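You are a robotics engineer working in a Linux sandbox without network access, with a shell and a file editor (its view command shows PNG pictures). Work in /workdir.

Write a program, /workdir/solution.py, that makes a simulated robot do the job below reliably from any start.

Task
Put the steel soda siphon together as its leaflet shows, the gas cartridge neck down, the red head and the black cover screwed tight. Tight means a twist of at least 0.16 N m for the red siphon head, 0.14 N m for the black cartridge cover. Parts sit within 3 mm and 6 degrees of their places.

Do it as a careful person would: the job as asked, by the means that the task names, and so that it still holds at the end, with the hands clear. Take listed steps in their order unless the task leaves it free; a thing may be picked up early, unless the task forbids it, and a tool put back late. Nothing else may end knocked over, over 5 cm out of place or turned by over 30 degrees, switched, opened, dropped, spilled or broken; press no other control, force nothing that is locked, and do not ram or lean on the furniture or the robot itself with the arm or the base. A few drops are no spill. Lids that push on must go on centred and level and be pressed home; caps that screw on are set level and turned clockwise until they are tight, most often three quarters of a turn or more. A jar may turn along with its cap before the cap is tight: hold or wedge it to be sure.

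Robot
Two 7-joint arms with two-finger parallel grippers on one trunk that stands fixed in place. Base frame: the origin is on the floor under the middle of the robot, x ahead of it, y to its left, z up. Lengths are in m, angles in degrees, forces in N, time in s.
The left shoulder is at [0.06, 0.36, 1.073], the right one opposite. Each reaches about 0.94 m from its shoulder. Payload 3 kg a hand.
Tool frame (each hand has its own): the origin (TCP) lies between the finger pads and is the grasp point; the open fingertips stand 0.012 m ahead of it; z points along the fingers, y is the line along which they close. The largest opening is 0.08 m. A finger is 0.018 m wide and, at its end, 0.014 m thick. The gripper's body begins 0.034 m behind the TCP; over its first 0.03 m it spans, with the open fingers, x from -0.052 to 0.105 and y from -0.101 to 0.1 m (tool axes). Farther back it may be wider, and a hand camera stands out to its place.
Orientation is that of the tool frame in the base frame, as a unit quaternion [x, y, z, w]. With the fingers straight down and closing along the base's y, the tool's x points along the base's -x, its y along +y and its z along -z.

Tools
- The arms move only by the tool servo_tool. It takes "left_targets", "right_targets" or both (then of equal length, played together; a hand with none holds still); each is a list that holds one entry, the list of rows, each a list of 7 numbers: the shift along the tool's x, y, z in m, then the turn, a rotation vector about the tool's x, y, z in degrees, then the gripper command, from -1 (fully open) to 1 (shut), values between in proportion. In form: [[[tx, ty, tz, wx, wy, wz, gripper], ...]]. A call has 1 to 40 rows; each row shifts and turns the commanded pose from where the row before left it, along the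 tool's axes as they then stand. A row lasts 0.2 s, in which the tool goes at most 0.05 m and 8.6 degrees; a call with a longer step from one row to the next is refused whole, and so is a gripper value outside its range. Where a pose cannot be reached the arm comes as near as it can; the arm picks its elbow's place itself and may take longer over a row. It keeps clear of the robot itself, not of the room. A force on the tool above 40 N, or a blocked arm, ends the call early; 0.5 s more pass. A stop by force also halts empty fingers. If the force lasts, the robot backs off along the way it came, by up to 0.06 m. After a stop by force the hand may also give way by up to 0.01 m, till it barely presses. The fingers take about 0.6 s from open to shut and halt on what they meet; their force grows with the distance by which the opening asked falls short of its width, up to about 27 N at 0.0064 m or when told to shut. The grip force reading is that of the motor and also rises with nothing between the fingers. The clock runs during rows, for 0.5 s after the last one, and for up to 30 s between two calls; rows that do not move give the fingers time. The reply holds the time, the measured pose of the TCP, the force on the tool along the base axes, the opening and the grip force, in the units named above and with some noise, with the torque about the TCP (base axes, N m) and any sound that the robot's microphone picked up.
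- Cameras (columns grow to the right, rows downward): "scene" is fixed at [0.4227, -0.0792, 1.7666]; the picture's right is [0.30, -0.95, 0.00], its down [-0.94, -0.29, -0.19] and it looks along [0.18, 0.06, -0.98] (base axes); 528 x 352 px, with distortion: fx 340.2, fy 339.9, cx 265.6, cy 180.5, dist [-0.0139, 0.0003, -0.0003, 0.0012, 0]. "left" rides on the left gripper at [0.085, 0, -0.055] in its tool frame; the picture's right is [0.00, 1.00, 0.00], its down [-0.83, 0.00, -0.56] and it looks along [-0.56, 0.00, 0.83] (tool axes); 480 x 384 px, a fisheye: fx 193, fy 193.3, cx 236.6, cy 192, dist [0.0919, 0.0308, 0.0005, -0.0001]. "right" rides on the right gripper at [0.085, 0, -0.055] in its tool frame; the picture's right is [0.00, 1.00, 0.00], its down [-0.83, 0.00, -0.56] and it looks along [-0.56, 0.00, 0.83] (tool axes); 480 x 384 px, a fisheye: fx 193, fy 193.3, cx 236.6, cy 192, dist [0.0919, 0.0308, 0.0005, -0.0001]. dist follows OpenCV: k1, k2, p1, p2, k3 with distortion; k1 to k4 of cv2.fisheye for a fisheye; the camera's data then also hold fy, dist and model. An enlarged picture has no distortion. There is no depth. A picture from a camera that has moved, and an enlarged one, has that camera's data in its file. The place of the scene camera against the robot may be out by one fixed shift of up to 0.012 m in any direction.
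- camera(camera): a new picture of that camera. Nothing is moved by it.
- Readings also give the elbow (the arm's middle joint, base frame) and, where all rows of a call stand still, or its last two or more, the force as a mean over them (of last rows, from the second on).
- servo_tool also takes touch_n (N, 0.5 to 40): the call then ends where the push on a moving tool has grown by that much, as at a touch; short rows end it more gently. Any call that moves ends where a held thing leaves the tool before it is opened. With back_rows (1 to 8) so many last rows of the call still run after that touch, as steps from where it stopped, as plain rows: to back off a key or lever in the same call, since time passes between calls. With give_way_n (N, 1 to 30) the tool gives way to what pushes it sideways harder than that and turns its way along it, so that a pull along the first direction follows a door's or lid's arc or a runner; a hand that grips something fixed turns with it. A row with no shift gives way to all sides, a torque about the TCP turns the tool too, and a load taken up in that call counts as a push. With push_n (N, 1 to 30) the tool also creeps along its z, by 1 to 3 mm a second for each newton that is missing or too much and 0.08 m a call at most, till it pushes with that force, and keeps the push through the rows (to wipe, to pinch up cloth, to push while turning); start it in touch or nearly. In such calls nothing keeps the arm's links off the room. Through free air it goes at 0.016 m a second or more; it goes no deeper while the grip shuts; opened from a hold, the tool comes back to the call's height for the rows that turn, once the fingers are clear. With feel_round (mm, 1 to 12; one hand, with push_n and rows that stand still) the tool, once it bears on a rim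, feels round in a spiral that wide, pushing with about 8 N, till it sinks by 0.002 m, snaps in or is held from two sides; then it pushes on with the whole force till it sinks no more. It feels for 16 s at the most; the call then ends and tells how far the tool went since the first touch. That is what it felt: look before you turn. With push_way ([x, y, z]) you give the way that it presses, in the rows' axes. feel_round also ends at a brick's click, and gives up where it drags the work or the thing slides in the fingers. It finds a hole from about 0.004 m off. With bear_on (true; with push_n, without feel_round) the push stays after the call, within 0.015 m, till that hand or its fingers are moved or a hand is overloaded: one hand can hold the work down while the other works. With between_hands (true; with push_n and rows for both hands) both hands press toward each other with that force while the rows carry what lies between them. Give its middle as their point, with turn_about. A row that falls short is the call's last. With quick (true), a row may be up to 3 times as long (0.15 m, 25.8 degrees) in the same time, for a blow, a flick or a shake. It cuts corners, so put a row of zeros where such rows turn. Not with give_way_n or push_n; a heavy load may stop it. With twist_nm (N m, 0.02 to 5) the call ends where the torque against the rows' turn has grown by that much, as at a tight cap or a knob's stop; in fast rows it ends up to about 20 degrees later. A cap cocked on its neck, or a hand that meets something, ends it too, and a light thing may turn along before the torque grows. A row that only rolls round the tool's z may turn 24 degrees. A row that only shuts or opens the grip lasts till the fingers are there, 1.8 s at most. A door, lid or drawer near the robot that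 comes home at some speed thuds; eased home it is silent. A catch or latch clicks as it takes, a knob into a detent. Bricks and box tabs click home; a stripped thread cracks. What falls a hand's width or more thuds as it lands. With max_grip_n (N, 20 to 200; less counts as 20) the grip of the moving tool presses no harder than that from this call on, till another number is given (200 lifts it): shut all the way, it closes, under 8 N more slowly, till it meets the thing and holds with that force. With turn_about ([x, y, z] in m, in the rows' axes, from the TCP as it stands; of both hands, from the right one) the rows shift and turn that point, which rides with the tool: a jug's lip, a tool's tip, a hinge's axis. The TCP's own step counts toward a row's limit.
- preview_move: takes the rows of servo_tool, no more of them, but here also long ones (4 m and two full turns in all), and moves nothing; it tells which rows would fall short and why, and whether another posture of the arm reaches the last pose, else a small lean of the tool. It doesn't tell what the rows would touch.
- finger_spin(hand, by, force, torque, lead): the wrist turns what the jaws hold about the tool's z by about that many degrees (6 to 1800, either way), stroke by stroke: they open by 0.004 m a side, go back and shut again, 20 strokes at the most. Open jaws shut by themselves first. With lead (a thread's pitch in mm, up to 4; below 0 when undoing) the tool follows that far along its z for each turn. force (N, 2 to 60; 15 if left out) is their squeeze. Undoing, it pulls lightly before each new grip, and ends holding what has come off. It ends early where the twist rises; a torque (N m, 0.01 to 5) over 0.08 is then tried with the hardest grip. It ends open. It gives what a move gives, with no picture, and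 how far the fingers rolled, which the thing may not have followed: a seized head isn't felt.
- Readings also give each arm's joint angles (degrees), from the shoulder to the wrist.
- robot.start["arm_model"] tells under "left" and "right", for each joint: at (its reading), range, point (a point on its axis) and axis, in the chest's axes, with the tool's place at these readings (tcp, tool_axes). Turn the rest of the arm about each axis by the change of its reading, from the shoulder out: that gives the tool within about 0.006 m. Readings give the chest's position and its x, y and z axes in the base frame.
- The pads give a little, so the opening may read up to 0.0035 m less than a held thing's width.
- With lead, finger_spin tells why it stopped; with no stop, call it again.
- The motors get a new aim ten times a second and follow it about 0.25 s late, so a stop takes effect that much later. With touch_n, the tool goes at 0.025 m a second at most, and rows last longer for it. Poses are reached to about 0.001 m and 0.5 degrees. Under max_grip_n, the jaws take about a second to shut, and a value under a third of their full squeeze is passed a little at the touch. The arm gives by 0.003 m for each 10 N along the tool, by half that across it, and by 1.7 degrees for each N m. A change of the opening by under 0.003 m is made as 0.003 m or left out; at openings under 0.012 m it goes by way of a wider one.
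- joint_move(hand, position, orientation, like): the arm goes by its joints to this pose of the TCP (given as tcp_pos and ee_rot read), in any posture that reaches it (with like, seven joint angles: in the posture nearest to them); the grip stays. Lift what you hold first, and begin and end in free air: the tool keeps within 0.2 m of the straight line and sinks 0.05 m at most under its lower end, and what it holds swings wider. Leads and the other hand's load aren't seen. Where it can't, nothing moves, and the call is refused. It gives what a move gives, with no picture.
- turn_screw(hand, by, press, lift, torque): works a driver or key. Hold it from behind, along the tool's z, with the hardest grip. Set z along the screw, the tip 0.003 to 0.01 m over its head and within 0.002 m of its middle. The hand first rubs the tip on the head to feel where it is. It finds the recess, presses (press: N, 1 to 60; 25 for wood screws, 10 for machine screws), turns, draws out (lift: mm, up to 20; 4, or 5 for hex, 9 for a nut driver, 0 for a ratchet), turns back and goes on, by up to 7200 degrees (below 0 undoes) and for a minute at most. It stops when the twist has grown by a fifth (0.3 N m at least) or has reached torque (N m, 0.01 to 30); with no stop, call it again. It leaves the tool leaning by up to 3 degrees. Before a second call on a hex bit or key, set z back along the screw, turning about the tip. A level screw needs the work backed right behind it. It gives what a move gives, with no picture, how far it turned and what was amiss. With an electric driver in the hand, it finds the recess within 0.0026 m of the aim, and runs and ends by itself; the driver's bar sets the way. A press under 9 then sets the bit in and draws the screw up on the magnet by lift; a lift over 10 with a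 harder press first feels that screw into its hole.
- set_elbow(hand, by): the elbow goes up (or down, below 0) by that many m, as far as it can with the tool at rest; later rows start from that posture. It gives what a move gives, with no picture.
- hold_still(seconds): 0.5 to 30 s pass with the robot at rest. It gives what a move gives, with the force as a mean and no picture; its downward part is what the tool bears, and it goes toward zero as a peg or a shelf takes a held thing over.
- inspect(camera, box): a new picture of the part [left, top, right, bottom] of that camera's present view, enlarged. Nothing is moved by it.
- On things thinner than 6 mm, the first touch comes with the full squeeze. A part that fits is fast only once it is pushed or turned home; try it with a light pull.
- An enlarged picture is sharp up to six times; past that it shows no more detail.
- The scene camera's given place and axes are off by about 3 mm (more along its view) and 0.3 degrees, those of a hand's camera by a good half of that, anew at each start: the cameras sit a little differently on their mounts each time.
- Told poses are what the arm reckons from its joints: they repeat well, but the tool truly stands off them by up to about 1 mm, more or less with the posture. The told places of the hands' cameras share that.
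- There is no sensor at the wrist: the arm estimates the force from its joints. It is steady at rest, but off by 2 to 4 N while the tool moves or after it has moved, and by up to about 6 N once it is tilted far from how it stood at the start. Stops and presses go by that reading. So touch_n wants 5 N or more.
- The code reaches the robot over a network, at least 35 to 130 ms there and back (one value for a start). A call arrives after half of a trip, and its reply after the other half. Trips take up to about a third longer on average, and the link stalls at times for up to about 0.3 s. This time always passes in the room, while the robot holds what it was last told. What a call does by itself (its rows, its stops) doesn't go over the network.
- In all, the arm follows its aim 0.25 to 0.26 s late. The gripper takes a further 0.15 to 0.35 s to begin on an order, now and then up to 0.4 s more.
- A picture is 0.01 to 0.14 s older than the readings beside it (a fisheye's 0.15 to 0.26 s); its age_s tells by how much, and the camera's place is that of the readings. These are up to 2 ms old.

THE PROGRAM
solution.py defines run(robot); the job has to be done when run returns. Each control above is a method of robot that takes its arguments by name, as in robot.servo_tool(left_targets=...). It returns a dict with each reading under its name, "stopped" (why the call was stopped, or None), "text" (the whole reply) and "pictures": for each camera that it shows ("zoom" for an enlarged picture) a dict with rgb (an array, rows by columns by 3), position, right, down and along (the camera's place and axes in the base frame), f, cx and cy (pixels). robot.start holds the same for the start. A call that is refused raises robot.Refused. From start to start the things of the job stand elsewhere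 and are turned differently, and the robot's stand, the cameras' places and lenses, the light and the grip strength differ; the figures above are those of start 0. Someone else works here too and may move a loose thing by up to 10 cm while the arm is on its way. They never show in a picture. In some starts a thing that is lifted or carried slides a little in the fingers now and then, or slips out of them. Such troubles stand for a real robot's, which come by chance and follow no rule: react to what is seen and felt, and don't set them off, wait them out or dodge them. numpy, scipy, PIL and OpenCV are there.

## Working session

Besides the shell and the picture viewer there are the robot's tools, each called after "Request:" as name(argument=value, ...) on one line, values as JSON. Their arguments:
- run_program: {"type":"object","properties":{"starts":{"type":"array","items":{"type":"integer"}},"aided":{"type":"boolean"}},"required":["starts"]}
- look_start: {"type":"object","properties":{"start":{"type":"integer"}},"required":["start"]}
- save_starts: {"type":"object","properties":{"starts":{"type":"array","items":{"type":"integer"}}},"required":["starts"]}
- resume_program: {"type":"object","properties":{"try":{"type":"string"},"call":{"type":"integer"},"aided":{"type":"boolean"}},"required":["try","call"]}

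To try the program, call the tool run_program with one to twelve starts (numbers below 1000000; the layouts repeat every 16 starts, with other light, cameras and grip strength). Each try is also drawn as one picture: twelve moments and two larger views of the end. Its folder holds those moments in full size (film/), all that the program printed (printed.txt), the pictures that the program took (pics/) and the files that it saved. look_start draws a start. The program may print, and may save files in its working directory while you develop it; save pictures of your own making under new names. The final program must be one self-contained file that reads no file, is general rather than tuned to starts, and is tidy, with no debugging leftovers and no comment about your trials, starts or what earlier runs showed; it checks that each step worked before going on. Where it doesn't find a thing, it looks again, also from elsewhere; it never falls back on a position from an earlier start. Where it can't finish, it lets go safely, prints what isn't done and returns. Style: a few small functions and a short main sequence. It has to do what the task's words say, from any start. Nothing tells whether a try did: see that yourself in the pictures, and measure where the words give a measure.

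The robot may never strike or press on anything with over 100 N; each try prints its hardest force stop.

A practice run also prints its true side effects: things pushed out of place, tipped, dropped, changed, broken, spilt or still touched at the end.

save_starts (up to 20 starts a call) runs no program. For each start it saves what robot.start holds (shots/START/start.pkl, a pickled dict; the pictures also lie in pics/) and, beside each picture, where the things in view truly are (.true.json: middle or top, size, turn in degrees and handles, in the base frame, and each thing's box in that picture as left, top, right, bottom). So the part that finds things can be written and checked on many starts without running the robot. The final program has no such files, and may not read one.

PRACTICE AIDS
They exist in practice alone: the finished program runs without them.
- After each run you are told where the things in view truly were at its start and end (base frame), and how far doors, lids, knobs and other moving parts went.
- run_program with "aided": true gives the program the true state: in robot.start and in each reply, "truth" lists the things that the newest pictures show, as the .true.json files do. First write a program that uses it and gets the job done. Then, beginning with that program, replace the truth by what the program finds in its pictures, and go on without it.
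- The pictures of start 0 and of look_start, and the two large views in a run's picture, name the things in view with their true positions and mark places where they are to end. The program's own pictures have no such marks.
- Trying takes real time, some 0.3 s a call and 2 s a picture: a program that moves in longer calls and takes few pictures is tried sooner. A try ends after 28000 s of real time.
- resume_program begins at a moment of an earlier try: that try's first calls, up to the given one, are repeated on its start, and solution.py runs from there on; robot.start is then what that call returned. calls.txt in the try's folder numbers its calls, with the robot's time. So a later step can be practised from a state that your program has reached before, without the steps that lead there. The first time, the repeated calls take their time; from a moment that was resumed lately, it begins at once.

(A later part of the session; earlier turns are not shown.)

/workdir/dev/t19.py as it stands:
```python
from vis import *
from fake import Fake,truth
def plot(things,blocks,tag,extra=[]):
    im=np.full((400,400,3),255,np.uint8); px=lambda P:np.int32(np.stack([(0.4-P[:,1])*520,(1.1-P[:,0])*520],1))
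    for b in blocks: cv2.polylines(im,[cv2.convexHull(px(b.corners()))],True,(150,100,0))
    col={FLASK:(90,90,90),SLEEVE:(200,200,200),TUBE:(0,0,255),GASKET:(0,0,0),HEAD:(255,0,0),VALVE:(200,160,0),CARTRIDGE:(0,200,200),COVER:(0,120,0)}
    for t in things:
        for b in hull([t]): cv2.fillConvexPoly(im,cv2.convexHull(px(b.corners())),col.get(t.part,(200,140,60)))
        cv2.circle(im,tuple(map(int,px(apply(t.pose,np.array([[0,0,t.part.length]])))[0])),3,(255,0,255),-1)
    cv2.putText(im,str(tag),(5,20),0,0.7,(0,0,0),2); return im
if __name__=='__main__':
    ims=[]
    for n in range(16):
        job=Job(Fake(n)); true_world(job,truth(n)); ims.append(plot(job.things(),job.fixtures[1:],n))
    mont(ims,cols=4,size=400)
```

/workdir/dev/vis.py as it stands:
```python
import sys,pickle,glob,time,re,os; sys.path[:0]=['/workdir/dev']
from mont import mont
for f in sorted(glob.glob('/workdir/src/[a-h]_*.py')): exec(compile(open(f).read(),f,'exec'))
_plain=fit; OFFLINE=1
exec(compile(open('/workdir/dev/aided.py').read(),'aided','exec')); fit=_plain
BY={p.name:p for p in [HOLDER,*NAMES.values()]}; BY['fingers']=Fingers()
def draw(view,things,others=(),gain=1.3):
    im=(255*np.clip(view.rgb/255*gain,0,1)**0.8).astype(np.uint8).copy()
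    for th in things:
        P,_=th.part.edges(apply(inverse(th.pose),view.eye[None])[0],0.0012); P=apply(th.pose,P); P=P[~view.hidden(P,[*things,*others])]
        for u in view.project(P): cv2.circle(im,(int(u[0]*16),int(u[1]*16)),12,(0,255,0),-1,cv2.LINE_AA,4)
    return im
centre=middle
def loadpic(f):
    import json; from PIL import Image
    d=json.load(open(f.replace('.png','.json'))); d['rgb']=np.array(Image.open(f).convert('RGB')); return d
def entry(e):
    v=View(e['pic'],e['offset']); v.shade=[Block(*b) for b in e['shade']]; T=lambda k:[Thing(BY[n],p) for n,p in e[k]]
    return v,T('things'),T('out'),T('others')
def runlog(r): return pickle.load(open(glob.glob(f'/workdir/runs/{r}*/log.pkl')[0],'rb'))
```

```bash
cd /workdir; cat src/h_job.py; cat dev/m5.py dev/mk.sh dev/t31.py dev/t32.py
```

```text
# ---------------------------------------------------------------- the job

Lookout = namedtuple("Lookout", "arm q view")
LOOKOUTS = (0.45, 0.86, 0.2), (0.82, 0.48, 0.25), (0.42, 0.7, 0.18), (0.86, 0.56, 0.3)   # ahead, ahead, aside
PUSH = 24


class Job:
    """The robot's work: looking, moving and the steps of the leaflet."""

    def __init__(self, robot):
        self.robot = robot
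        self.arms = left, right = Arm(robot, "left"), Arm(robot, "right")
        left.other, right.other = right, left
        self.world = World(self.arms)
        self.surveys = 0

    # moving about

    def rise(self, arm):
        high = lifted(arm.pose, arm.spheres(), self.world.ceiling())
        if high[2, 3] - arm.pose[2, 3] > 0.01:
            arm.move(high, speed=0.08)

    def travel(self, arm, q):
        """Takes the arm up and over everything on the table to the posture q."""
        self.rise(arm)
        layer = Block(shift(0.9, 0, 0), (0.44, 0.6, self.world.ceiling() - 0.01))
        arm.travel(q, [layer, self.world.clutter, *arm.other.blocks(arm.other.q)])

    def park(self, arm):
        if arm.away_from(arm.rest):
            self.travel(arm, arm.rest)

    def approach(self, visit):
        """Brings the open hand to where it looks at the thing."""
        self.park(visit.arm.other)
        self.travel(visit.arm, visit.path[0])
        visit.arm.jaws(opening(visit.held.part))
        visit.arm.move(visit.way[2], speed=0.08)
        return visit.arm

    # looking

    def lookout(self, arm, x, y):
        eye, aim = np.array([x, 0.03 - y * arm.chain.inward, 1.14]), (0.71, 0.03 - 0.05 * arm.chain.inward, TABLE)
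        poses = frame(eye, aim - eye) @ spins(20) @ turn(Y, 14) @ shift(-CAMERA[:3, 3])
        poses = lifted(poses, arm.spheres(), self.world.ceiling() + 0.02)
        paths, costs = arm.chain.follow(poses[:, None], arm.spheres(), [TOP, self.world.clutter, *arm.other.blocks(arm.other.q)])
        if costs.min() < np.inf:
            self.travel(arm, paths[costs.argmin(), 0])
        if not arm.held:
            arm.jaws(0.08)
        arm.read(self.robot.hold_still(seconds=0.5))
        return Lookout(arm, arm.q, View(self.robot.camera(camera=arm.name)["pictures"][arm.name], arm.offset, arm.gap))

    def peer(self, lookouts, points, known):
        """An enlarged picture of the points from the one of these lookouts where least is in the way."""
        arm, q, _ = min(lookouts, key=lambda at: at.view.hidden(points, known).mean() + 0.15 * at.arm.away_from(at.q))
        if arm.away_from(q):
            self.travel(arm, q)
        return arm.look(points, 0.02)

    def find(self, survey, lookouts, part, known):
        """The first of the survey's candidates that enlarged pictures bear out."""
        marks = CAPPED if part is FLASK and HEAD in self.world.mounted else part.marks
        for pose in survey.candidates(part, marks):
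            if part is HOLDER:
                return pose
            things = self.world.group(part, pose)
            views = [self.peer(lookouts[k::2], outline(things[:1]), known) for k in (0, 1)]
            pose, support = settle(views, things, 5, known)
            print("  find", part.name, round(survey.score, 2), round(support, 2))  #DEV
            if support > 0.5:
                return pose

    def survey(self):
        """Finds the flask, the holder and the loose parts, each time from other lookouts."""
        world, held = self.world, [arm.held.part for arm in self.arms if arm.held]
        arms = sorted(self.arms, key=lambda arm: abs(arm.pose[1, 3]))
        *ahead, aside = LOOKOUTS[self.surveys % len(LOOKOUTS)]
        lookouts = [self.lookout(arm, max(x, 0.6) if arm.held else x, aside) for x in ahead for arm in arms]
        self.surveys += 1
        survey, known = Survey([at.view for at in lookouts], [at.arm.load(at.view.tool) for at in lookouts]), []
        for part in (HOLDER, SLEEVE, TUBE, FLASK, HEAD, COVER, VALVE, GASKET, CARTRIDGE):
            if part not in world.mounted + held and (pose := self.find(survey, lookouts, part, known)) is not None:
                world.places[part] = pose
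                known += world.group(part, pose)
                survey.strike(known if part not in (HOLDER, SLEEVE, TUBE) else [])
            elif part in (HOLDER, FLASK):
                raise Trouble(f"the {part.name} is not to be seen")
        world.clutter = Clutter(survey)
        surveyed(self, survey)  #DEV

    def see_load(self, arm):
        """Looks how the part sits in the hand."""
        view = arm.look(outline(arm.load(arm.pose)), 0.008)
        part, pose = arm.held
        squeezed = view.tool @ np.diag([1, (arm.gap + 0.0007) / part.width if part is GASKET else 1, 1, 1])
        fits = [fit(view, [Thing(part, squeezed @ pose)], view.tool, (slide, 0.4, slide, 0.5, swing, 0.5))
                for slide, swing in ((2, 0.3), (3, 4), (7, 12))]
        print("  load", [(round(f[1], 2), round(angle(f[0][0].pose[:3, 2], (view.tool @ arm.held.pose)[:3, 2]), 1), (middle(f[0][0]) - middle(arm.load(view.tool)[0])) * 1000) for f in fits])  #DEV
        (seen,), support = next(found for found in fits if found[1] > max(other[1] for other in fits) - 0.04)
        if support < 0.45 or not arm.holds(part):
            raise Trouble(f"the {part.name} does not sit in the hand as it should")
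        x, _, z, origin = (inverse(view.tool) @ seen.pose)[:3].T
        arm.held = Thing(part, frame(origin, z, x))

    def summit(self):
        """The siphon without the cartridge, which may lean a little, and its uppermost stretch."""
        siphon = [thing for thing in self.world.siphon() if thing.part is not CARTRIDGE]
        top, depth = outline(siphon)[:, 2].max() - TABLE, 0.05 if VALVE in self.world.mounted else 0.035
        return siphon, rod(top - depth, top, 0.018)._replace(pose=siphon[0].pose @ shift(0, 0, top - depth / 2))

    def vantage(self, arm):
        """The nearest pose from which the camera looks past its load at the top of the siphon."""
        world, summit = self.world, self.summit()[1]
        points = np.vstack([apply(summit.pose, 0.012 * spins(20)[:, :3, 0] + summit.half), summit.corners()])
        moves = list(itertools.product(*[np.arange(-0.12, 0.121, 0.04)] * 2, (0, 0.04), (0, 20, 40)))
        poses = np.array([shift(step) @ arm.pose @ turn(Y, np.copysign(tilt, leaning(arm.held))) for *step, tilt in moves])
        costs = 0.1 * arm.chain.follow(poses[:, None], arm.spheres(), world.room(arm, world.things()), arm.q[None])[1]
        costs += np.linalg.norm(moves * np.array([1, 1, 1, 0.003]), axis=1) + world.exposed(poses[:, :3, 3]) / 2
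        costs += 0.2 * world.whim * world.chance.random(len(costs))
        for k in np.flatnonzero(costs < np.inf):
            view = View(arm.lens.lens, arm.offset, arm.gap, poses[k])
            ray = summit.pose[:3, 3] - view.eye
            costs[k] += (3 * view.hidden(points, arm.load(poses[k])).mean() + 4 * (ray @ ray) / max(-ray[2], 0.001)
                         + (angle(ray, view.pose[:3, 2]) / 60) ** 4)
        print("  vantage", np.array(moves[costs.argmin()]), round(costs.min(), 2))  #DEV
        return poses[costs.argmin()] if costs.min() < np.inf else arm.pose

    def see_siphon(self, arm):
        """Looks where the siphon stands, in this arm's own reckoning; returns how far that is from where it was."""
        (siphon, summit), before = self.summit(), self.world.places[FLASK]
        view = arm.look(summit.corners(), 0.01)
        others = arm.load(view.tool) + self.world.siphon()[len(siphon):]
        seen, support = fit(view, siphon, summit.pose, (4, 4, 0.7, 0.01, 0.01, 0.01), others)
        print("  siphon", round(support, 2), (seen[0].pose - siphon[0].pose)[:3, 3] * 1000)  #DEV
        if support < 0.3:
            raise Trouble("the siphon is not where it was")
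        self.world.places[FLASK] = shift(*(arm.pose @ inverse(view.tool) @ seen[0].pose)[:2, 3], TABLE)
        return (self.world.places[FLASK] - before)[:3, 3]

    # taking and setting down

    def grip(self, arm, part):
        arm.jaws(0, max_grip_n=20 if part is GASKET else 200)
        print("  gap", arm.gap, arm.reply[arm.name + "_gripper_force"])  #DEV
        if not arm.holds(part):
            raise Trouble(f"the fingers did not close on the {part.name}")

    def reach(self, arm, pose):
        """Feels its way from the look to a grasp pose."""
        arm.move(pose @ shift(0, 0, -0.035), pose, speed=0.025, touch_n=8)
        if np.linalg.norm(arm.pose[:3, 3] - pose[:3, 3]) > 0.004:
            raise Trouble("the fingers met something on the way")

    def take(self, visit):
        """Goes to a resting thing, looks at it closely and grips it."""
        arm, part, pose = self.approach(visit), visit.held.part, visit.way[3]
        if part in self.world.mounted or part is FLASK:
            pose = shift(self.see_siphon(arm)) @ pose
        elif part is not HOLDER:
            thing = Thing(part, self.world.places.pop(part))
            view = arm.look(outline([thing]))
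            seen, support = settle([view], [thing], 4, self.world.things())
            print("  close", round(support, 2), (seen - thing.pose)[:3, 3] * 1000)  #DEV
            if support < 0.45 or seen[:3, 2] @ thing.pose[:3, 2] < 0:
                raise Trouble(f"the {part.name} is not where it was")
            pose = shift(arm.pose[:3, 3] - view.tool[:3, 3]) @ seen @ inverse(thing.pose) @ pose
        self.reach(arm, pose)
        self.grip(arm, part)
        return arm

    def pick(self, visit):
        arm = self.take(visit)
        arm.held = visit.held
        arm.move(shift(0.02 * UP) @ arm.pose, speed=0.04)
        arm.move(self.world.getaway(arm), speed=0.07)
        self.see_load(arm)
        return arm

    def lower(self, arm, pose):
        """Feels its way down to just below the pose; returns how far above it the hand has stopped."""
        start = arm.pose[2, 3] - pose[2, 3]
        for height in np.linspace(start, -0.004, int(start / 0.06) + 2)[1:]:
            arm.move(shift(height * UP) @ pose, speed=0.02, touch_n=7)
            if arm.stopped:
                break
        return arm.pose[2, 3] - pose[2, 3]

    def release(self, arm, part):
        arm.jaws(opening(part))
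        arm.held = None
        arm.move(arm.pose @ shift(0, 0, -BACK), speed=0.05)

    def put_down(self, arm):
        """Lays the held part on the table, if it can where it is easily taken up again."""
        part, options = arm.held.part, []
        for rest in self.world.rests(part):
            if visit := cheapest(self.world.visits([arm], [(0, arm.held)], Thing(part, shift(0.002 * UP) @ rest.pose), self.world.things())):
                onward = self.world.direct(rest)
                options.append((visit.cost + (onward.cost if onward else 20), visit, rest))
        if not options:
            raise Trouble(f"no room to lay the {part.name} down")
        cost, visit, rest = cheapest(options)
        print("  put down", middle(rest), rest.pose[:3, 2], round(cost, 2))  #DEV
        self.travel(arm, visit.path[-1])
        arm.move(shift(0.025 * UP) @ visit.way[3], speed=0.06)
        self.lower(arm, arm.aligned(rest.pose))
        self.release(arm, part)
        self.world.places[part] = rest.pose

    def shove(self, mover, tracks=None):
        """Carries the flask or the holder low over the table along one of the tracks, or else to a better place."""
        world = self.world
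        if not (plan := world.carry(mover, world.shoves(mover) if tracks is None else tracks)):
            return False
        visit, track = plan
        print("shove", mover.name, visit.arm.name, round(leaning(visit.held)), track[1], track[2], round(visit.cost, 2))  #DEV
        arm = self.take(visit)
        start = arm.pose
        try:
            arm.move(*[shift(point) @ start for point in track], speed=0.04)
        finally:
            step = (arm.pose - start)[:3, 3] * [1, 1, 0]
            world.places[mover] = shift(step) @ world.places[mover]
            world.borrowed += step * (mover is HOLDER)
            if arm.holds(visit.held.part):
                self.lower(arm, shift(step) @ start)
        self.release(arm, visit.held.part)
        return True

    def put_back(self):
        """Returns the holder to its place, if it had to make room."""
        world = self.world
        if np.linalg.norm(world.borrowed) > 0.03:
            self.shove(HOLDER, world.tracks(HOLDER, -np.outer([1, 0.85, 0.7], world.borrowed)))

    def fetch(self, part):
        """Takes the part in a grasp in which it can be mounted; for that it may have to move things about first."""
        world = self.world
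        for _ in range(5):
            thing = Thing(part, world.places[part])
            if visit := world.direct(thing):
                print("fetch", part.name, visit.arm.name, "lean", round(leaning(visit.held)), round(visit.cost, 2))  #DEV
                return self.pick(visit)
            if picks := world.picks(thing):
                print("aside", part.name, picks[0].arm.name, round(leaning(picks[0].held)), round(picks[0].cost, 2))  #DEV
                self.put_down(self.pick(picks[0]))
            elif not (self.shove(FLASK) or self.shove(HOLDER)):
                break
        raise Trouble(f"no way to take the {part.name}")

    # the leaflet's steps

    def place(self, arm):
        """Sets the held part on the siphon."""
        part, world = arm.held.part, self.world
        if not (mountable(arm.held) and (visit := world.delivery(arm, arm.held, arm.q))):
            self.put_down(arm)
            raise Trouble(f"the {part.name} has to be taken afresh")
        self.park(arm.other)
        self.travel(arm, visit.path[-1])
        start = arm.pose
        arm.move(self.vantage(arm), speed=0.08)
        self.see_siphon(arm)
        above = outline(world.siphon())[:, 2].max() - TABLE - part.seat + 0.012
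        arm.move(start, speed=0.08)
        arm.move(arm.aligned(shift(above * UP) @ world.seat(part).pose), speed=0.05)
        self.see_load(arm)
        pose = arm.aligned(world.seat(part).pose)
        arm.move(shift((above - 0.005) * UP) @ pose, speed=0.02)
        high = self.lower(arm, shift(part.drop * UP) @ pose)
        print("  set at", round(high * 1000, 1), (arm.pose - pose)[:2, 3] * 1000, bool(arm.stopped))  #DEV
        if not -0.003 - part.drop < high < part.play - part.drop + 0.002:
            raise Trouble(f"the {part.name} does not go in")
        self.release(arm, part)
        world.mounted.append(part)
        world.high = max(high, 0)

    def over(self, part):
        """Brings a hand straight over the part on the siphon."""
        top = Thing(part, shift(part.drop * UP) @ self.world.siphon()[-1].pose)
        visits = self.world.visits(self.arms, [(0, grasp(part, 0))], top, self.world.things(part))
        if not visits:
            raise Trouble(f"the {part.name} is out of reach")
        return self.approach(min(visits, key=lambda visit: visit.cost + np.abs(visit.path[0] - visit.arm.q).max() / 150))

    def plumb(self, arm, height):
        """The pose with the tool straight down over the siphon, at this height over the table."""
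        return frame(self.world.places[FLASK][:3, 3] + height * UP, -UP, arm.pose[:3, 0])

    def see_top(self, arm):
        """Looks where the part that was set last stands, and how high; tells whether it sits level."""
        world = self.world
        part, pose = thing = world.siphon()[-1]
        view = arm.look(apply(pose, np.outer([max(part.length - 0.04, 0), part.length], UP)), part.radius + 0.01)
        (seen,), support = fit(view, [thing], shift(middle(thing)), (4, 4, 2.5, 0.7, 0.7, 0.01), world.things(part))
        top = apply(arm.pose @ inverse(view.tool) @ seen.pose, np.array([[0, 0, part.length]]))[0]
        print("  top", round(support, 2), (top - apply(pose, np.array([[0, 0, part.length]]))[0]) * 1000, round(angle(seen.pose[:3, 2], UP), 1))  #DEV
        if support > 0.4:
            world.places[FLASK] = shift(*top[:2], TABLE)
            world.high = float(np.clip(top[2] - part.length - part.seat - TABLE, 0, part.play))
        return support > 0.4

    def pinch(self, arm, part):
        """Goes straight down over the part on the siphon and grips it."""
        height = self.world.high + part.seat + max(part.floor + part.drop + 0.0125, part.length - 0.016)
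        self.reach(arm, self.plumb(arm, height))
        self.world.mounted.pop()   # unless the fingers find it there, it has fallen off
        self.grip(arm, part)
        self.world.mounted.append(part)

    def unhand(self, arm, part):
        arm.jaws(opening(part))
        arm.move(self.plumb(arm, self.world.high + part.seat + part.length + BACK), speed=0.05)

    def centre(self, arm, part):
        """Finds the part on the siphon; one that sits askew is pinched straight from two sides."""
        if self.see_top(arm):
            return
        self.see_siphon(arm)
        for _ in range(2):
            arm.servo([[0, 0, 0, 0, 0, 15 * np.sign(np.subtract(*arm.spare_turn()))]] * 6)
            self.pinch(arm, part)
            self.unhand(arm, part)
        if not self.see_top(arm):
            raise Trouble(f"the {part.name} sits askew")

    def screw(self, arm, part):
        """Turns the part clockwise stroke by stroke, pressing down so that the flask stays still, till it is tight."""
        stops = 0
        for twist in [0.28] * 7 + [part.tight + 0.05] * 4:
            arm.servo([[0, 0, 0, 0, 0, -18]] * int(max(arm.spare_turn()[1] - 25, 18) / 18))
            self.centre(arm, part)
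            self.pinch(arm, part)
            arm.push(PUSH)
            start, spare = arm.pose[2, 3], arm.spare_turn()[0]  #DEV
            arm.servo([[0, 0, 0, 0, 0, 9]] * int(min(arm.spare_turn()[0] - 20, 290) / 9), push_n=PUSH, twist_nm=twist)
            print("  stroke", round(spare - arm.spare_turn()[0]), round((start - arm.pose[2, 3]) * 1000, 1), arm.reply[arm.name + "_torque"][2], bool(arm.stopped))  #DEV
            stops = stops + 1 if arm.stopped and "torque grew" in arm.stopped else 0
            arm.push(1)
            self.unhand(arm, part)
            if stops == 2:
                return
        raise Trouble(f"the {part.name} does not get tight")

    def press(self, arm, part):
        """Presses the part home with the fingertips, and feels whether it sits at its height."""
        world = self.world
        for _ in range(3):
            self.centre(arm, part)
            home = self.plumb(arm, part.seat + part.length + 0.012)
            arm.move(shift((world.high + 0.012) * UP) @ home, speed=0.05)
            arm.jaws(part.span)
            self.lower(arm, home)
            for force in (15, 28, 30):
                arm.push(force)
                world.high = arm.pose[2, 3] - home[2, 3]
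                print("  press", force, round(world.high * 1000, 1), arm.reply[arm.name + "_force"])  #DEV
                if force > 15 and world.high < 0.002:
                    break
            arm.push(1)
            arm.move(shift((world.high + 0.02) * UP) @ home, speed=0.05)
            self.unhand(arm, part)
            if abs(world.high) < 0.0028:
                world.high = 0
                return
            if world.high < 0:
                world.high = 0
                raise Trouble(f"the {world.mounted.pop().name} is not on the siphon")
        raise Trouble(f"the {part.name} stands {1000 * world.high:.0f} mm too high")

    def mount(self, part):
        """One step of the leaflet."""
        world, holding = self.world, [arm for arm in self.arms if arm.held]
        if holding or part in world.places:
            self.place(holding[0] if holding else self.fetch(part))
            checkpoint(self, "set " + part.name)  #DEV
        elif part not in world.mounted:   # not on the table: it may have dropped into its place
            world.mounted.append(part)
        arm = self.over(part)
        if part.tight:
            self.screw(arm, part)
        self.press(arm, part)

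    # trouble

    def steady(self, arm):
        """After a step that went wrong: sees what the hand still holds, and takes it clear."""
        arm.read(self.robot.hold_still(seconds=0.5))
        if arm.held and not arm.holds(arm.held.part):
            arm.held = None
        if not arm.held and arm.pose[2, 3] < self.world.ceiling() + 0.02:
            arm.jaws(min(arm.gap + 0.016, 0.08) if arm.grip > -1 else 0.08)
            arm.move(arm.pose @ shift(0, 0, -0.04), speed=0.04, touch_n=15)
        self.rise(arm)

    def persist(self, step, *arguments):
        """Does a step; where it goes wrong, looks over the table again and tries in another way."""
        for attempt in range(8):
            self.world.whim = 0.5 * attempt
            try:
                if attempt:
                    for arm in self.arms:
                        self.steady(arm)
                    self.survey()
                for arm in self.arms:
                    if arm.held and attempt % 3 == 0:
                        self.put_down(arm)
                return step(*arguments)
            except (Trouble, self.robot.Refused) as trouble:
                print("Trouble:", last := trouble)
        raise Trouble(last)

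    def prepare(self):
        """Finds everything, and stands the flask where there is room to work."""
        if not self.surveys:
            self.survey()
        for part in ORDER:
            if part not in self.world.places:
                raise Trouble(f"the {part.name} is not to be seen")
        self.shove(FLASK)
def run(robot):
    job=Job(Proxy(robot))
    try:
        for a in job.arms: a.calibrate()
        job.persist(job.prepare)
        for part in ORDER:
            job.persist(job.mount,part); job.persist(job.put_back); tell(job,FLASK,part); checkpoint(job,'done '+part.name)
        for a in job.arms: job.park(a)
        print('FINISHED')
    except Trouble as e: print('GAVE UP',e)
    finally: dump()
#!/bin/bash
cd /workdir; cat "$@" > solution.py
# Monte-Carlo: parts that fell or were moved; can the planner fetch them?
from t20 import *
import copy
def fetch(w,part,log):
    for _ in range(5):
        th=Thing(part,w.places[part])
        if v:=w.direct(th): log.append(f'{v.arm.name[0]}{lean(v.held)}/{v.cost:.1f}'); return True
        if picks:=w.picks(th):
            v=picks[0]; del w.places[part]; opts=[]
            for rest in w.rests(part):
                if d:=cheapest(w.visits([v.arm],[(0,v.held)],Thing(part,shift(0.002*UP)@rest.pose),w.things())):
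                    on=w.direct(rest); opts.append((d.cost+(on.cost if on else 20),rest))
            c=cheapest(opts); log.append(f'aside{lean(v.held)}/{v.cost:.1f}>{c and round(float(c[0]),1)}')
            if not c: return False
            w.places[part]=c[1].pose
        else:
            for m in (FLASK,HOLDER):
                with contextlib.redirect_stdout(io.StringIO()): p=w.carry(m,w.shoves(m))
                if p:
                    st=p[1][-1]*[1,1,0]; w.places[m]=shift(st)@w.places[m]; log.append(f'{m.name[:5]}{np.round(st[:2]*100)}')
                    if m is HOLDER: w.borrowed=w.borrowed+st
                    break
            else: return False
    return False
def case(a,k):
    rng=np.random.default_rng(int(a)*1000+k)
    f=sorted(glob.glob(f'/workdir/runs/04[34]_start{a}/survey1.pkl'))[-1][:-12]; i=int(rng.integers(0,7)); part=ORDER[i]
    try: job,s=load(f,'done '+ORDER[i-1].name if i else 'survey1')
    except KeyError: return None
    w=job.world
    if part not in w.places: return None
    src=middle(Thing(part,w.places.pop(part))); fl=w.places[FLASK][:3,3]; sp=w.space(w.things(),0)
    st=[p for p in part.stances() if lying(p)] or [np.eye(4)]
    for _ in range(500):
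        c=src+(fl-src)*rng.choice([0,0,0.5,1])+rng.normal(size=3)*0.04; c[2]=TABLE; pose=shift(c)@st[rng.integers(len(st))]
        b=carried(pose,part.spheres()); r=np.minimum(b[:,3],0.021)*(0.25 if part is TUBE else 1)
        if (lookup(sp,b[:,:3])-r).min()>0.001: break
    else: return None
    w.places[part]=pose; return w,part
if __name__=='__main__':
    for a in sys.argv[2:]:
        for k in range(int(sys.argv[1])):
            if not (c:=case(a,k)): continue
            w,part=c; log=[]; pos=middle(Thing(part,w.places[part])); t=time.time(); ok=fetch(w,part,log)
            print(a,k,part.name[-6:],'OK' if ok else 'FAIL',pos[:2],*log,f'{time.time()-t:.0f}s',flush=True)
from t31 import *
def plan(w,part,tag):
    c=w.clutter; im=np.dstack([c.table*90+40,c.table*70+40+np.clip(c.heights*2500,0,110),c.table*40+40]).astype(np.uint8); im=cv2.resize(im,None,fx=2,fy=2,interpolation=0)
    col={FLASK:(190,190,190),SLEEVE:(255,255,255),TUBE:(0,0,255),GASKET:(0,0,0),HEAD:(255,0,0),VALVE:(255,220,0),CARTRIDGE:(0,230,230),COVER:(0,90,0)}
    for t in w.things():
        for b in hull([t])[:-1 if t.part is HEAD else None]: cv2.fillConvexPoly(im,cv2.convexHull(np.int32(2*cells(b.corners())[:,::-1])),col.get(t.part,(220,150,60)))
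    p=w.places[part]; u=np.int32(2*cells(apply(p,np.array([[0,0,part.length]])))[0,::-1]); cv2.circle(im,tuple(map(int,u)),4,(255,0,255),-1)
    im=np.ascontiguousarray(im[::-1,::-1][50:440,40:580]); cv2.putText(im,tag,(5,25),0,0.8,(255,255,255),2); return im
if __name__=='__main__':
    ims=[]
    for l in open('/tmp/p1.txt').readlines()+open('/tmp/p2.txt').readlines():
        if 'FAIL' in l: a,k=l.split()[:2]; w,part=case(a,int(k)); ims.append(plan(w,part,f'{a} {k} {part.name}'))
    mont(ims[:16],cols=4,size=400)
```

```bash
cd /workdir; cat /tmp/p1.txt /tmp/p2.txt | grep -c .; grep -h FAIL /tmp/p1.txt /tmp/p2.txt; cat dev/aided.py | head -80; cat dev/t20.py | head -30
```

```text
148
49 2 sleeve FAIL [0.8  0.06] 7s
49 6 r tube FAIL [0.8  0.09] flask[-8. -8.] 15s
52 3  valve FAIL [0.88 0.03] flask[-4.  2.] 12s
52 6  valve FAIL [ 0.85 -0.07] flask[-4.  2.] 11s
52 7  valve FAIL [0.87 0.08] flask[-4.  2.] 11s
57 2 tridge FAIL [ 0.89 -0.18] tube [-4.  0.] 9s
57 3 d head FAIL [0.62 0.07] 11s
57 7 r tube FAIL [0.56 0.17] tube [-4.  2.] 23s
50 4 r tube FAIL [0.82 0.1 ] 5s
58 2 r tube FAIL [0.85 0.29] tube [-12.   6.] 13s
58 5 r tube FAIL [0.81 0.15] tube [-10.   4.] 14s
59 1 gasket FAIL [ 0.79 -0.05] 6s
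62 8 sleeve FAIL [ 0.76 -0.02] flask[-10.   0.] 16s
67 5  valve FAIL [0.82 0.01] 4s
67 9 tridge FAIL [0.76 0.  ] aside90/4.7>None 1s
69 4 r tube FAIL [0.76 0.1 ] 6s


# ---------------- DEV helpers
import pickle, time
np.set_printoptions(suppress=True,precision=2,linewidth=200)
NAMES={'steel siphon flask':FLASK,'white level sleeve':SLEEVE,'blue riser tube':TUBE,'siphon gasket':GASKET,'brass gas valve':VALVE,'gas cartridge':CARTRIDGE,'red siphon head':HEAD,'black cartridge cover':COVER}
def true_thing(t):
    part=NAMES[t['name']]; c=np.array(t['centre'])
    if t['tilt']<45: return Thing(part,shift(c-UP*part.length/2))
    a=heading(t['yaw']-90*(part is HEAD)); return Thing(part,frame(c-a*part.length/2,a,UP))
LOG=[]; VERBOSE=False
import builtins
def print(*a,**k):
    if 'OFFLINE' in globals(): return builtins.print(*a,**k)
    with open('log.txt','a') as f: builtins.print(*a,**k,file=f)
    if str(a[0]).startswith(('Trouble','GAVE','FINI','shove ','aside','REFUSED','Not')): builtins.print(*[str(x)[:110] for x in a],**k)
_fit=fit
def fit(view,things,pivot,doubt,others=()):
    out,q=_fit(view,things,pivot,doubt,others)
    name=lambda ts:[(getattr(t.part,'name','fingers'),t.pose) for t in ts]
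    LOG.append(dict(pic=view.lens,offset=(inverse(view.tool)@view.pose@inverse(CAMERA))[:3,3],shade=[tuple(b) for b in view.shade],things=name(things),pivot=pivot,doubt=doubt,others=name(others),out=name(out),support=q))
    c=inverse(pivot)@out[0].pose@inverse(things[0].pose)@pivot
    if VERBOSE: print(f"    fit#{len(LOG)-1} {name(things)[-1][0]} x{len(things)} q={q:.2f}",np.round(c[:3,3]*1000,1),np.round(Rotation.from_matrix(c[:3,:3]).as_rotvec(degrees=True),1))
    return out,q
def dump(): pickle.dump(LOG,open('log.pkl','wb'))
BYNAME={p.name:p for p in [HOLDER,*NAMES.values()]}
class Proxy:
    def __init__(s,robot,start=None,n=0): s._r=robot; s.start=start or robot.start; s.Refused=robot.Refused; s.n=n; s.T={t['name']:t for t in s.start.get('truth',[])}; s.states={}
    def __getattr__(s,k):
        def call(**kw):
            s.n+=1; r=getattr(s._r,k)(**kw); s.last=r
            if r.get('stopped') and 'torque grew' not in r['stopped'] and 'as much as was asked' not in r['stopped']: print('STOP',s.n,k,r['stopped'][:200])
            if snd:=[l for l in r['text'].split('\n') if 'sound' in l.lower() or 'heard' in l.lower()]: print('SOUND',s.n,snd[0][:150])
            s.T.update({t['name']:t for t in r.get('truth',[]) or []})
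            return r
        return call
def pack(job):
    w=job.world; pk=lambda t:t and (t.part.name,t.pose); c=w.clutter
    return dict(arms=[(a.offset,a.grip,pk(a.held)) for a in job.arms],places={p.name:q for p,q in w.places.items()},mounted=[p.name for p in w.mounted],clutter=(np.packbits(c.table),np.uint8(np.round(c.heights*900))) if isinstance(c,Clutter) else None,surveys=job.surveys,high=w.high,borrowed=w.borrowed)
def unpack(job,s):
    un=lambda t:t and Thing(BYNAME[t[0]],t[1]); w=job.world
    for a,(o,g,h) in zip(job.arms,s['arms']): a.offset,a.grip,a.held=o,g,un(h)
    w.places={BYNAME[n]:q for n,q in s['places'].items()}; w.mounted=[BYNAME[n] for n in s['mounted']]; job.surveys=s['surveys']; w.high=s.get('high',0); w.borrowed=s.get('borrowed',np.zeros(3))
    if s['clutter']:
        c=w.clutter=Clutter.__new__(Clutter); c.heights=s['clutter'][1]/900; c.table=np.unpackbits(s['clutter'][0])[:c.heights.size].reshape(c.heights.shape)>0
        c.inland=ndimage.distance_transform_edt(c.table,CELL); c.gaps=ndimage.distance_transform_edt(np.arange(0.002, 0.4, 2 * CELL) > c.heights[::2, ::2, None], 2 * CELL)
def checkpoint(job,tag):
    r=job.robot
    st=dict(r.start); st['pictures']={k:dict(p,rgb=np.zeros((1,1,3),np.uint8)) for k,p in st['pictures'].items()}
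    r.states[tag]=dict(pack(job),n=r.n,start=st,T=dict(r.T))
    pickle.dump(r.states,open('states.pkl','wb')); print(f'@{tag} call {r.n}')
def restore(robot):
    import base64,zlib
    s=pickle.loads(zlib.decompress(base64.b64decode(STATE)))
    for k in ('left','right'): s['start']['pictures'][k]['rgb']=np.zeros((384,480,3),np.uint8)
    job=Job(Proxy(robot,s['start'],s['n'])); job.robot.T=s['T']; job.robot.tag=s['tag']
    r=job.robot.hold_still(seconds=0.5); unpack(job,s)
    for a in job.arms: a.read(r)
    return job
def errors(job):
    T=job.robot.T; out=''
    for n,p in NAMES.items():
        if n in T and p in job.world.places:
            t,f=true_thing(T[n]),Thing(p,job.world.places[p]); out+=f" {p.name[-5:]} {np.linalg.norm(middle(t)-middle(f))*1000:.0f}/{angle(t.pose[:3,2],f.pose[:3,2]):.0f}"
    if 'tube holder' in T: out+=f" holder {np.linalg.norm(job.world.places[HOLDER][:2,3]-T['tube holder']['centre'][:2])*1000:.0f}"
    return out
def surveyed(job,survey):
    pickle.dump([dict(pic=v.lens,offset=(inverse(v.tool)@v.pose@inverse(CAMERA))[:3,3]) for v in survey.views],open(f'survey{job.surveys}.pkl','wb'))
    print('SURVEY errors',errors(job)); checkpoint(job,f'survey{job.surveys}')
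def tell(job,*parts):
    job.robot.camera(camera='scene'); T=job.robot.T
    if T: print('   TRUE',*[f"{p.name[-6:]} {T[n]['centre']} yaw {T[n]['yaw']} tilt {T[n]['tilt']};" for n,p in NAMES.items() if p in parts and n in T])
from vis import *
from t19 import plot
import io,contextlib
class R:
    class Refused(Exception): pass
def load(folder,tag='survey1'):
    s=pickle.load(open(folder+'/states.pkl','rb'))[tag]; r=R(); r.start=s['start']
    for k in ('left','right'): r.start['pictures'][k]['rgb']=np.zeros((384,480,3),np.uint8)
    job=Job(r); unpack(job,s); return job,s
lean=lambda h:round(-np.degrees(np.arctan2(h.pose[0, 2], -h.pose[2, 2])))
def shove(w,m):
    o=io.StringIO()
    with contextlib.redirect_stdout(o): p=w.carry(m,w.shoves(m))
    if p:
        st=p[1][-1]*[1,1,0]
        if m is HOLDER: w.borrowed=w.borrowed+st
        w.places[m]=shift(st)@w.places[m]; print(f' [{m.name[:5]} {p[0].arm.name[0]}{lean(p[0].held)} {np.round(st[:2]*100)} via {np.round(p[1][1]*100)} {re.search("now [0-9.]+",o.getvalue()).group()}]',end='')
    return p
def simulate(w):
    shove(w,FLASK); im=plot(w.things(),[],'')
    for part in ORDER:
        for _ in range(5):
            th=Thing(part,w.places[part])
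            if v:=w.direct(th): print(f' {part.name[-4:]}:{v.arm.name[0]}{lean(v.held)}/{v.cost:.1f}',end=''); break
            if picks:=w.picks(th):
                v=picks[0]; del w.places[part]; opts=[]
                for rest in w.rests(part):
                    if d:=cheapest(w.visits([v.arm],[(0,v.held)],Thing(part,shift(0.002*UP)@rest.pose),w.things())):
                        on=w.direct(rest); opts.append((d.cost+(on.cost if on else 20),rest))
                c=cheapest(opts); print(f' [aside {v.arm.name[0]}{lean(v.held)}/{v.cost:.1f} -> {c and round(c[0],1)}]',end=''); w.places[part]=c[1].pose if c else th.pose
```

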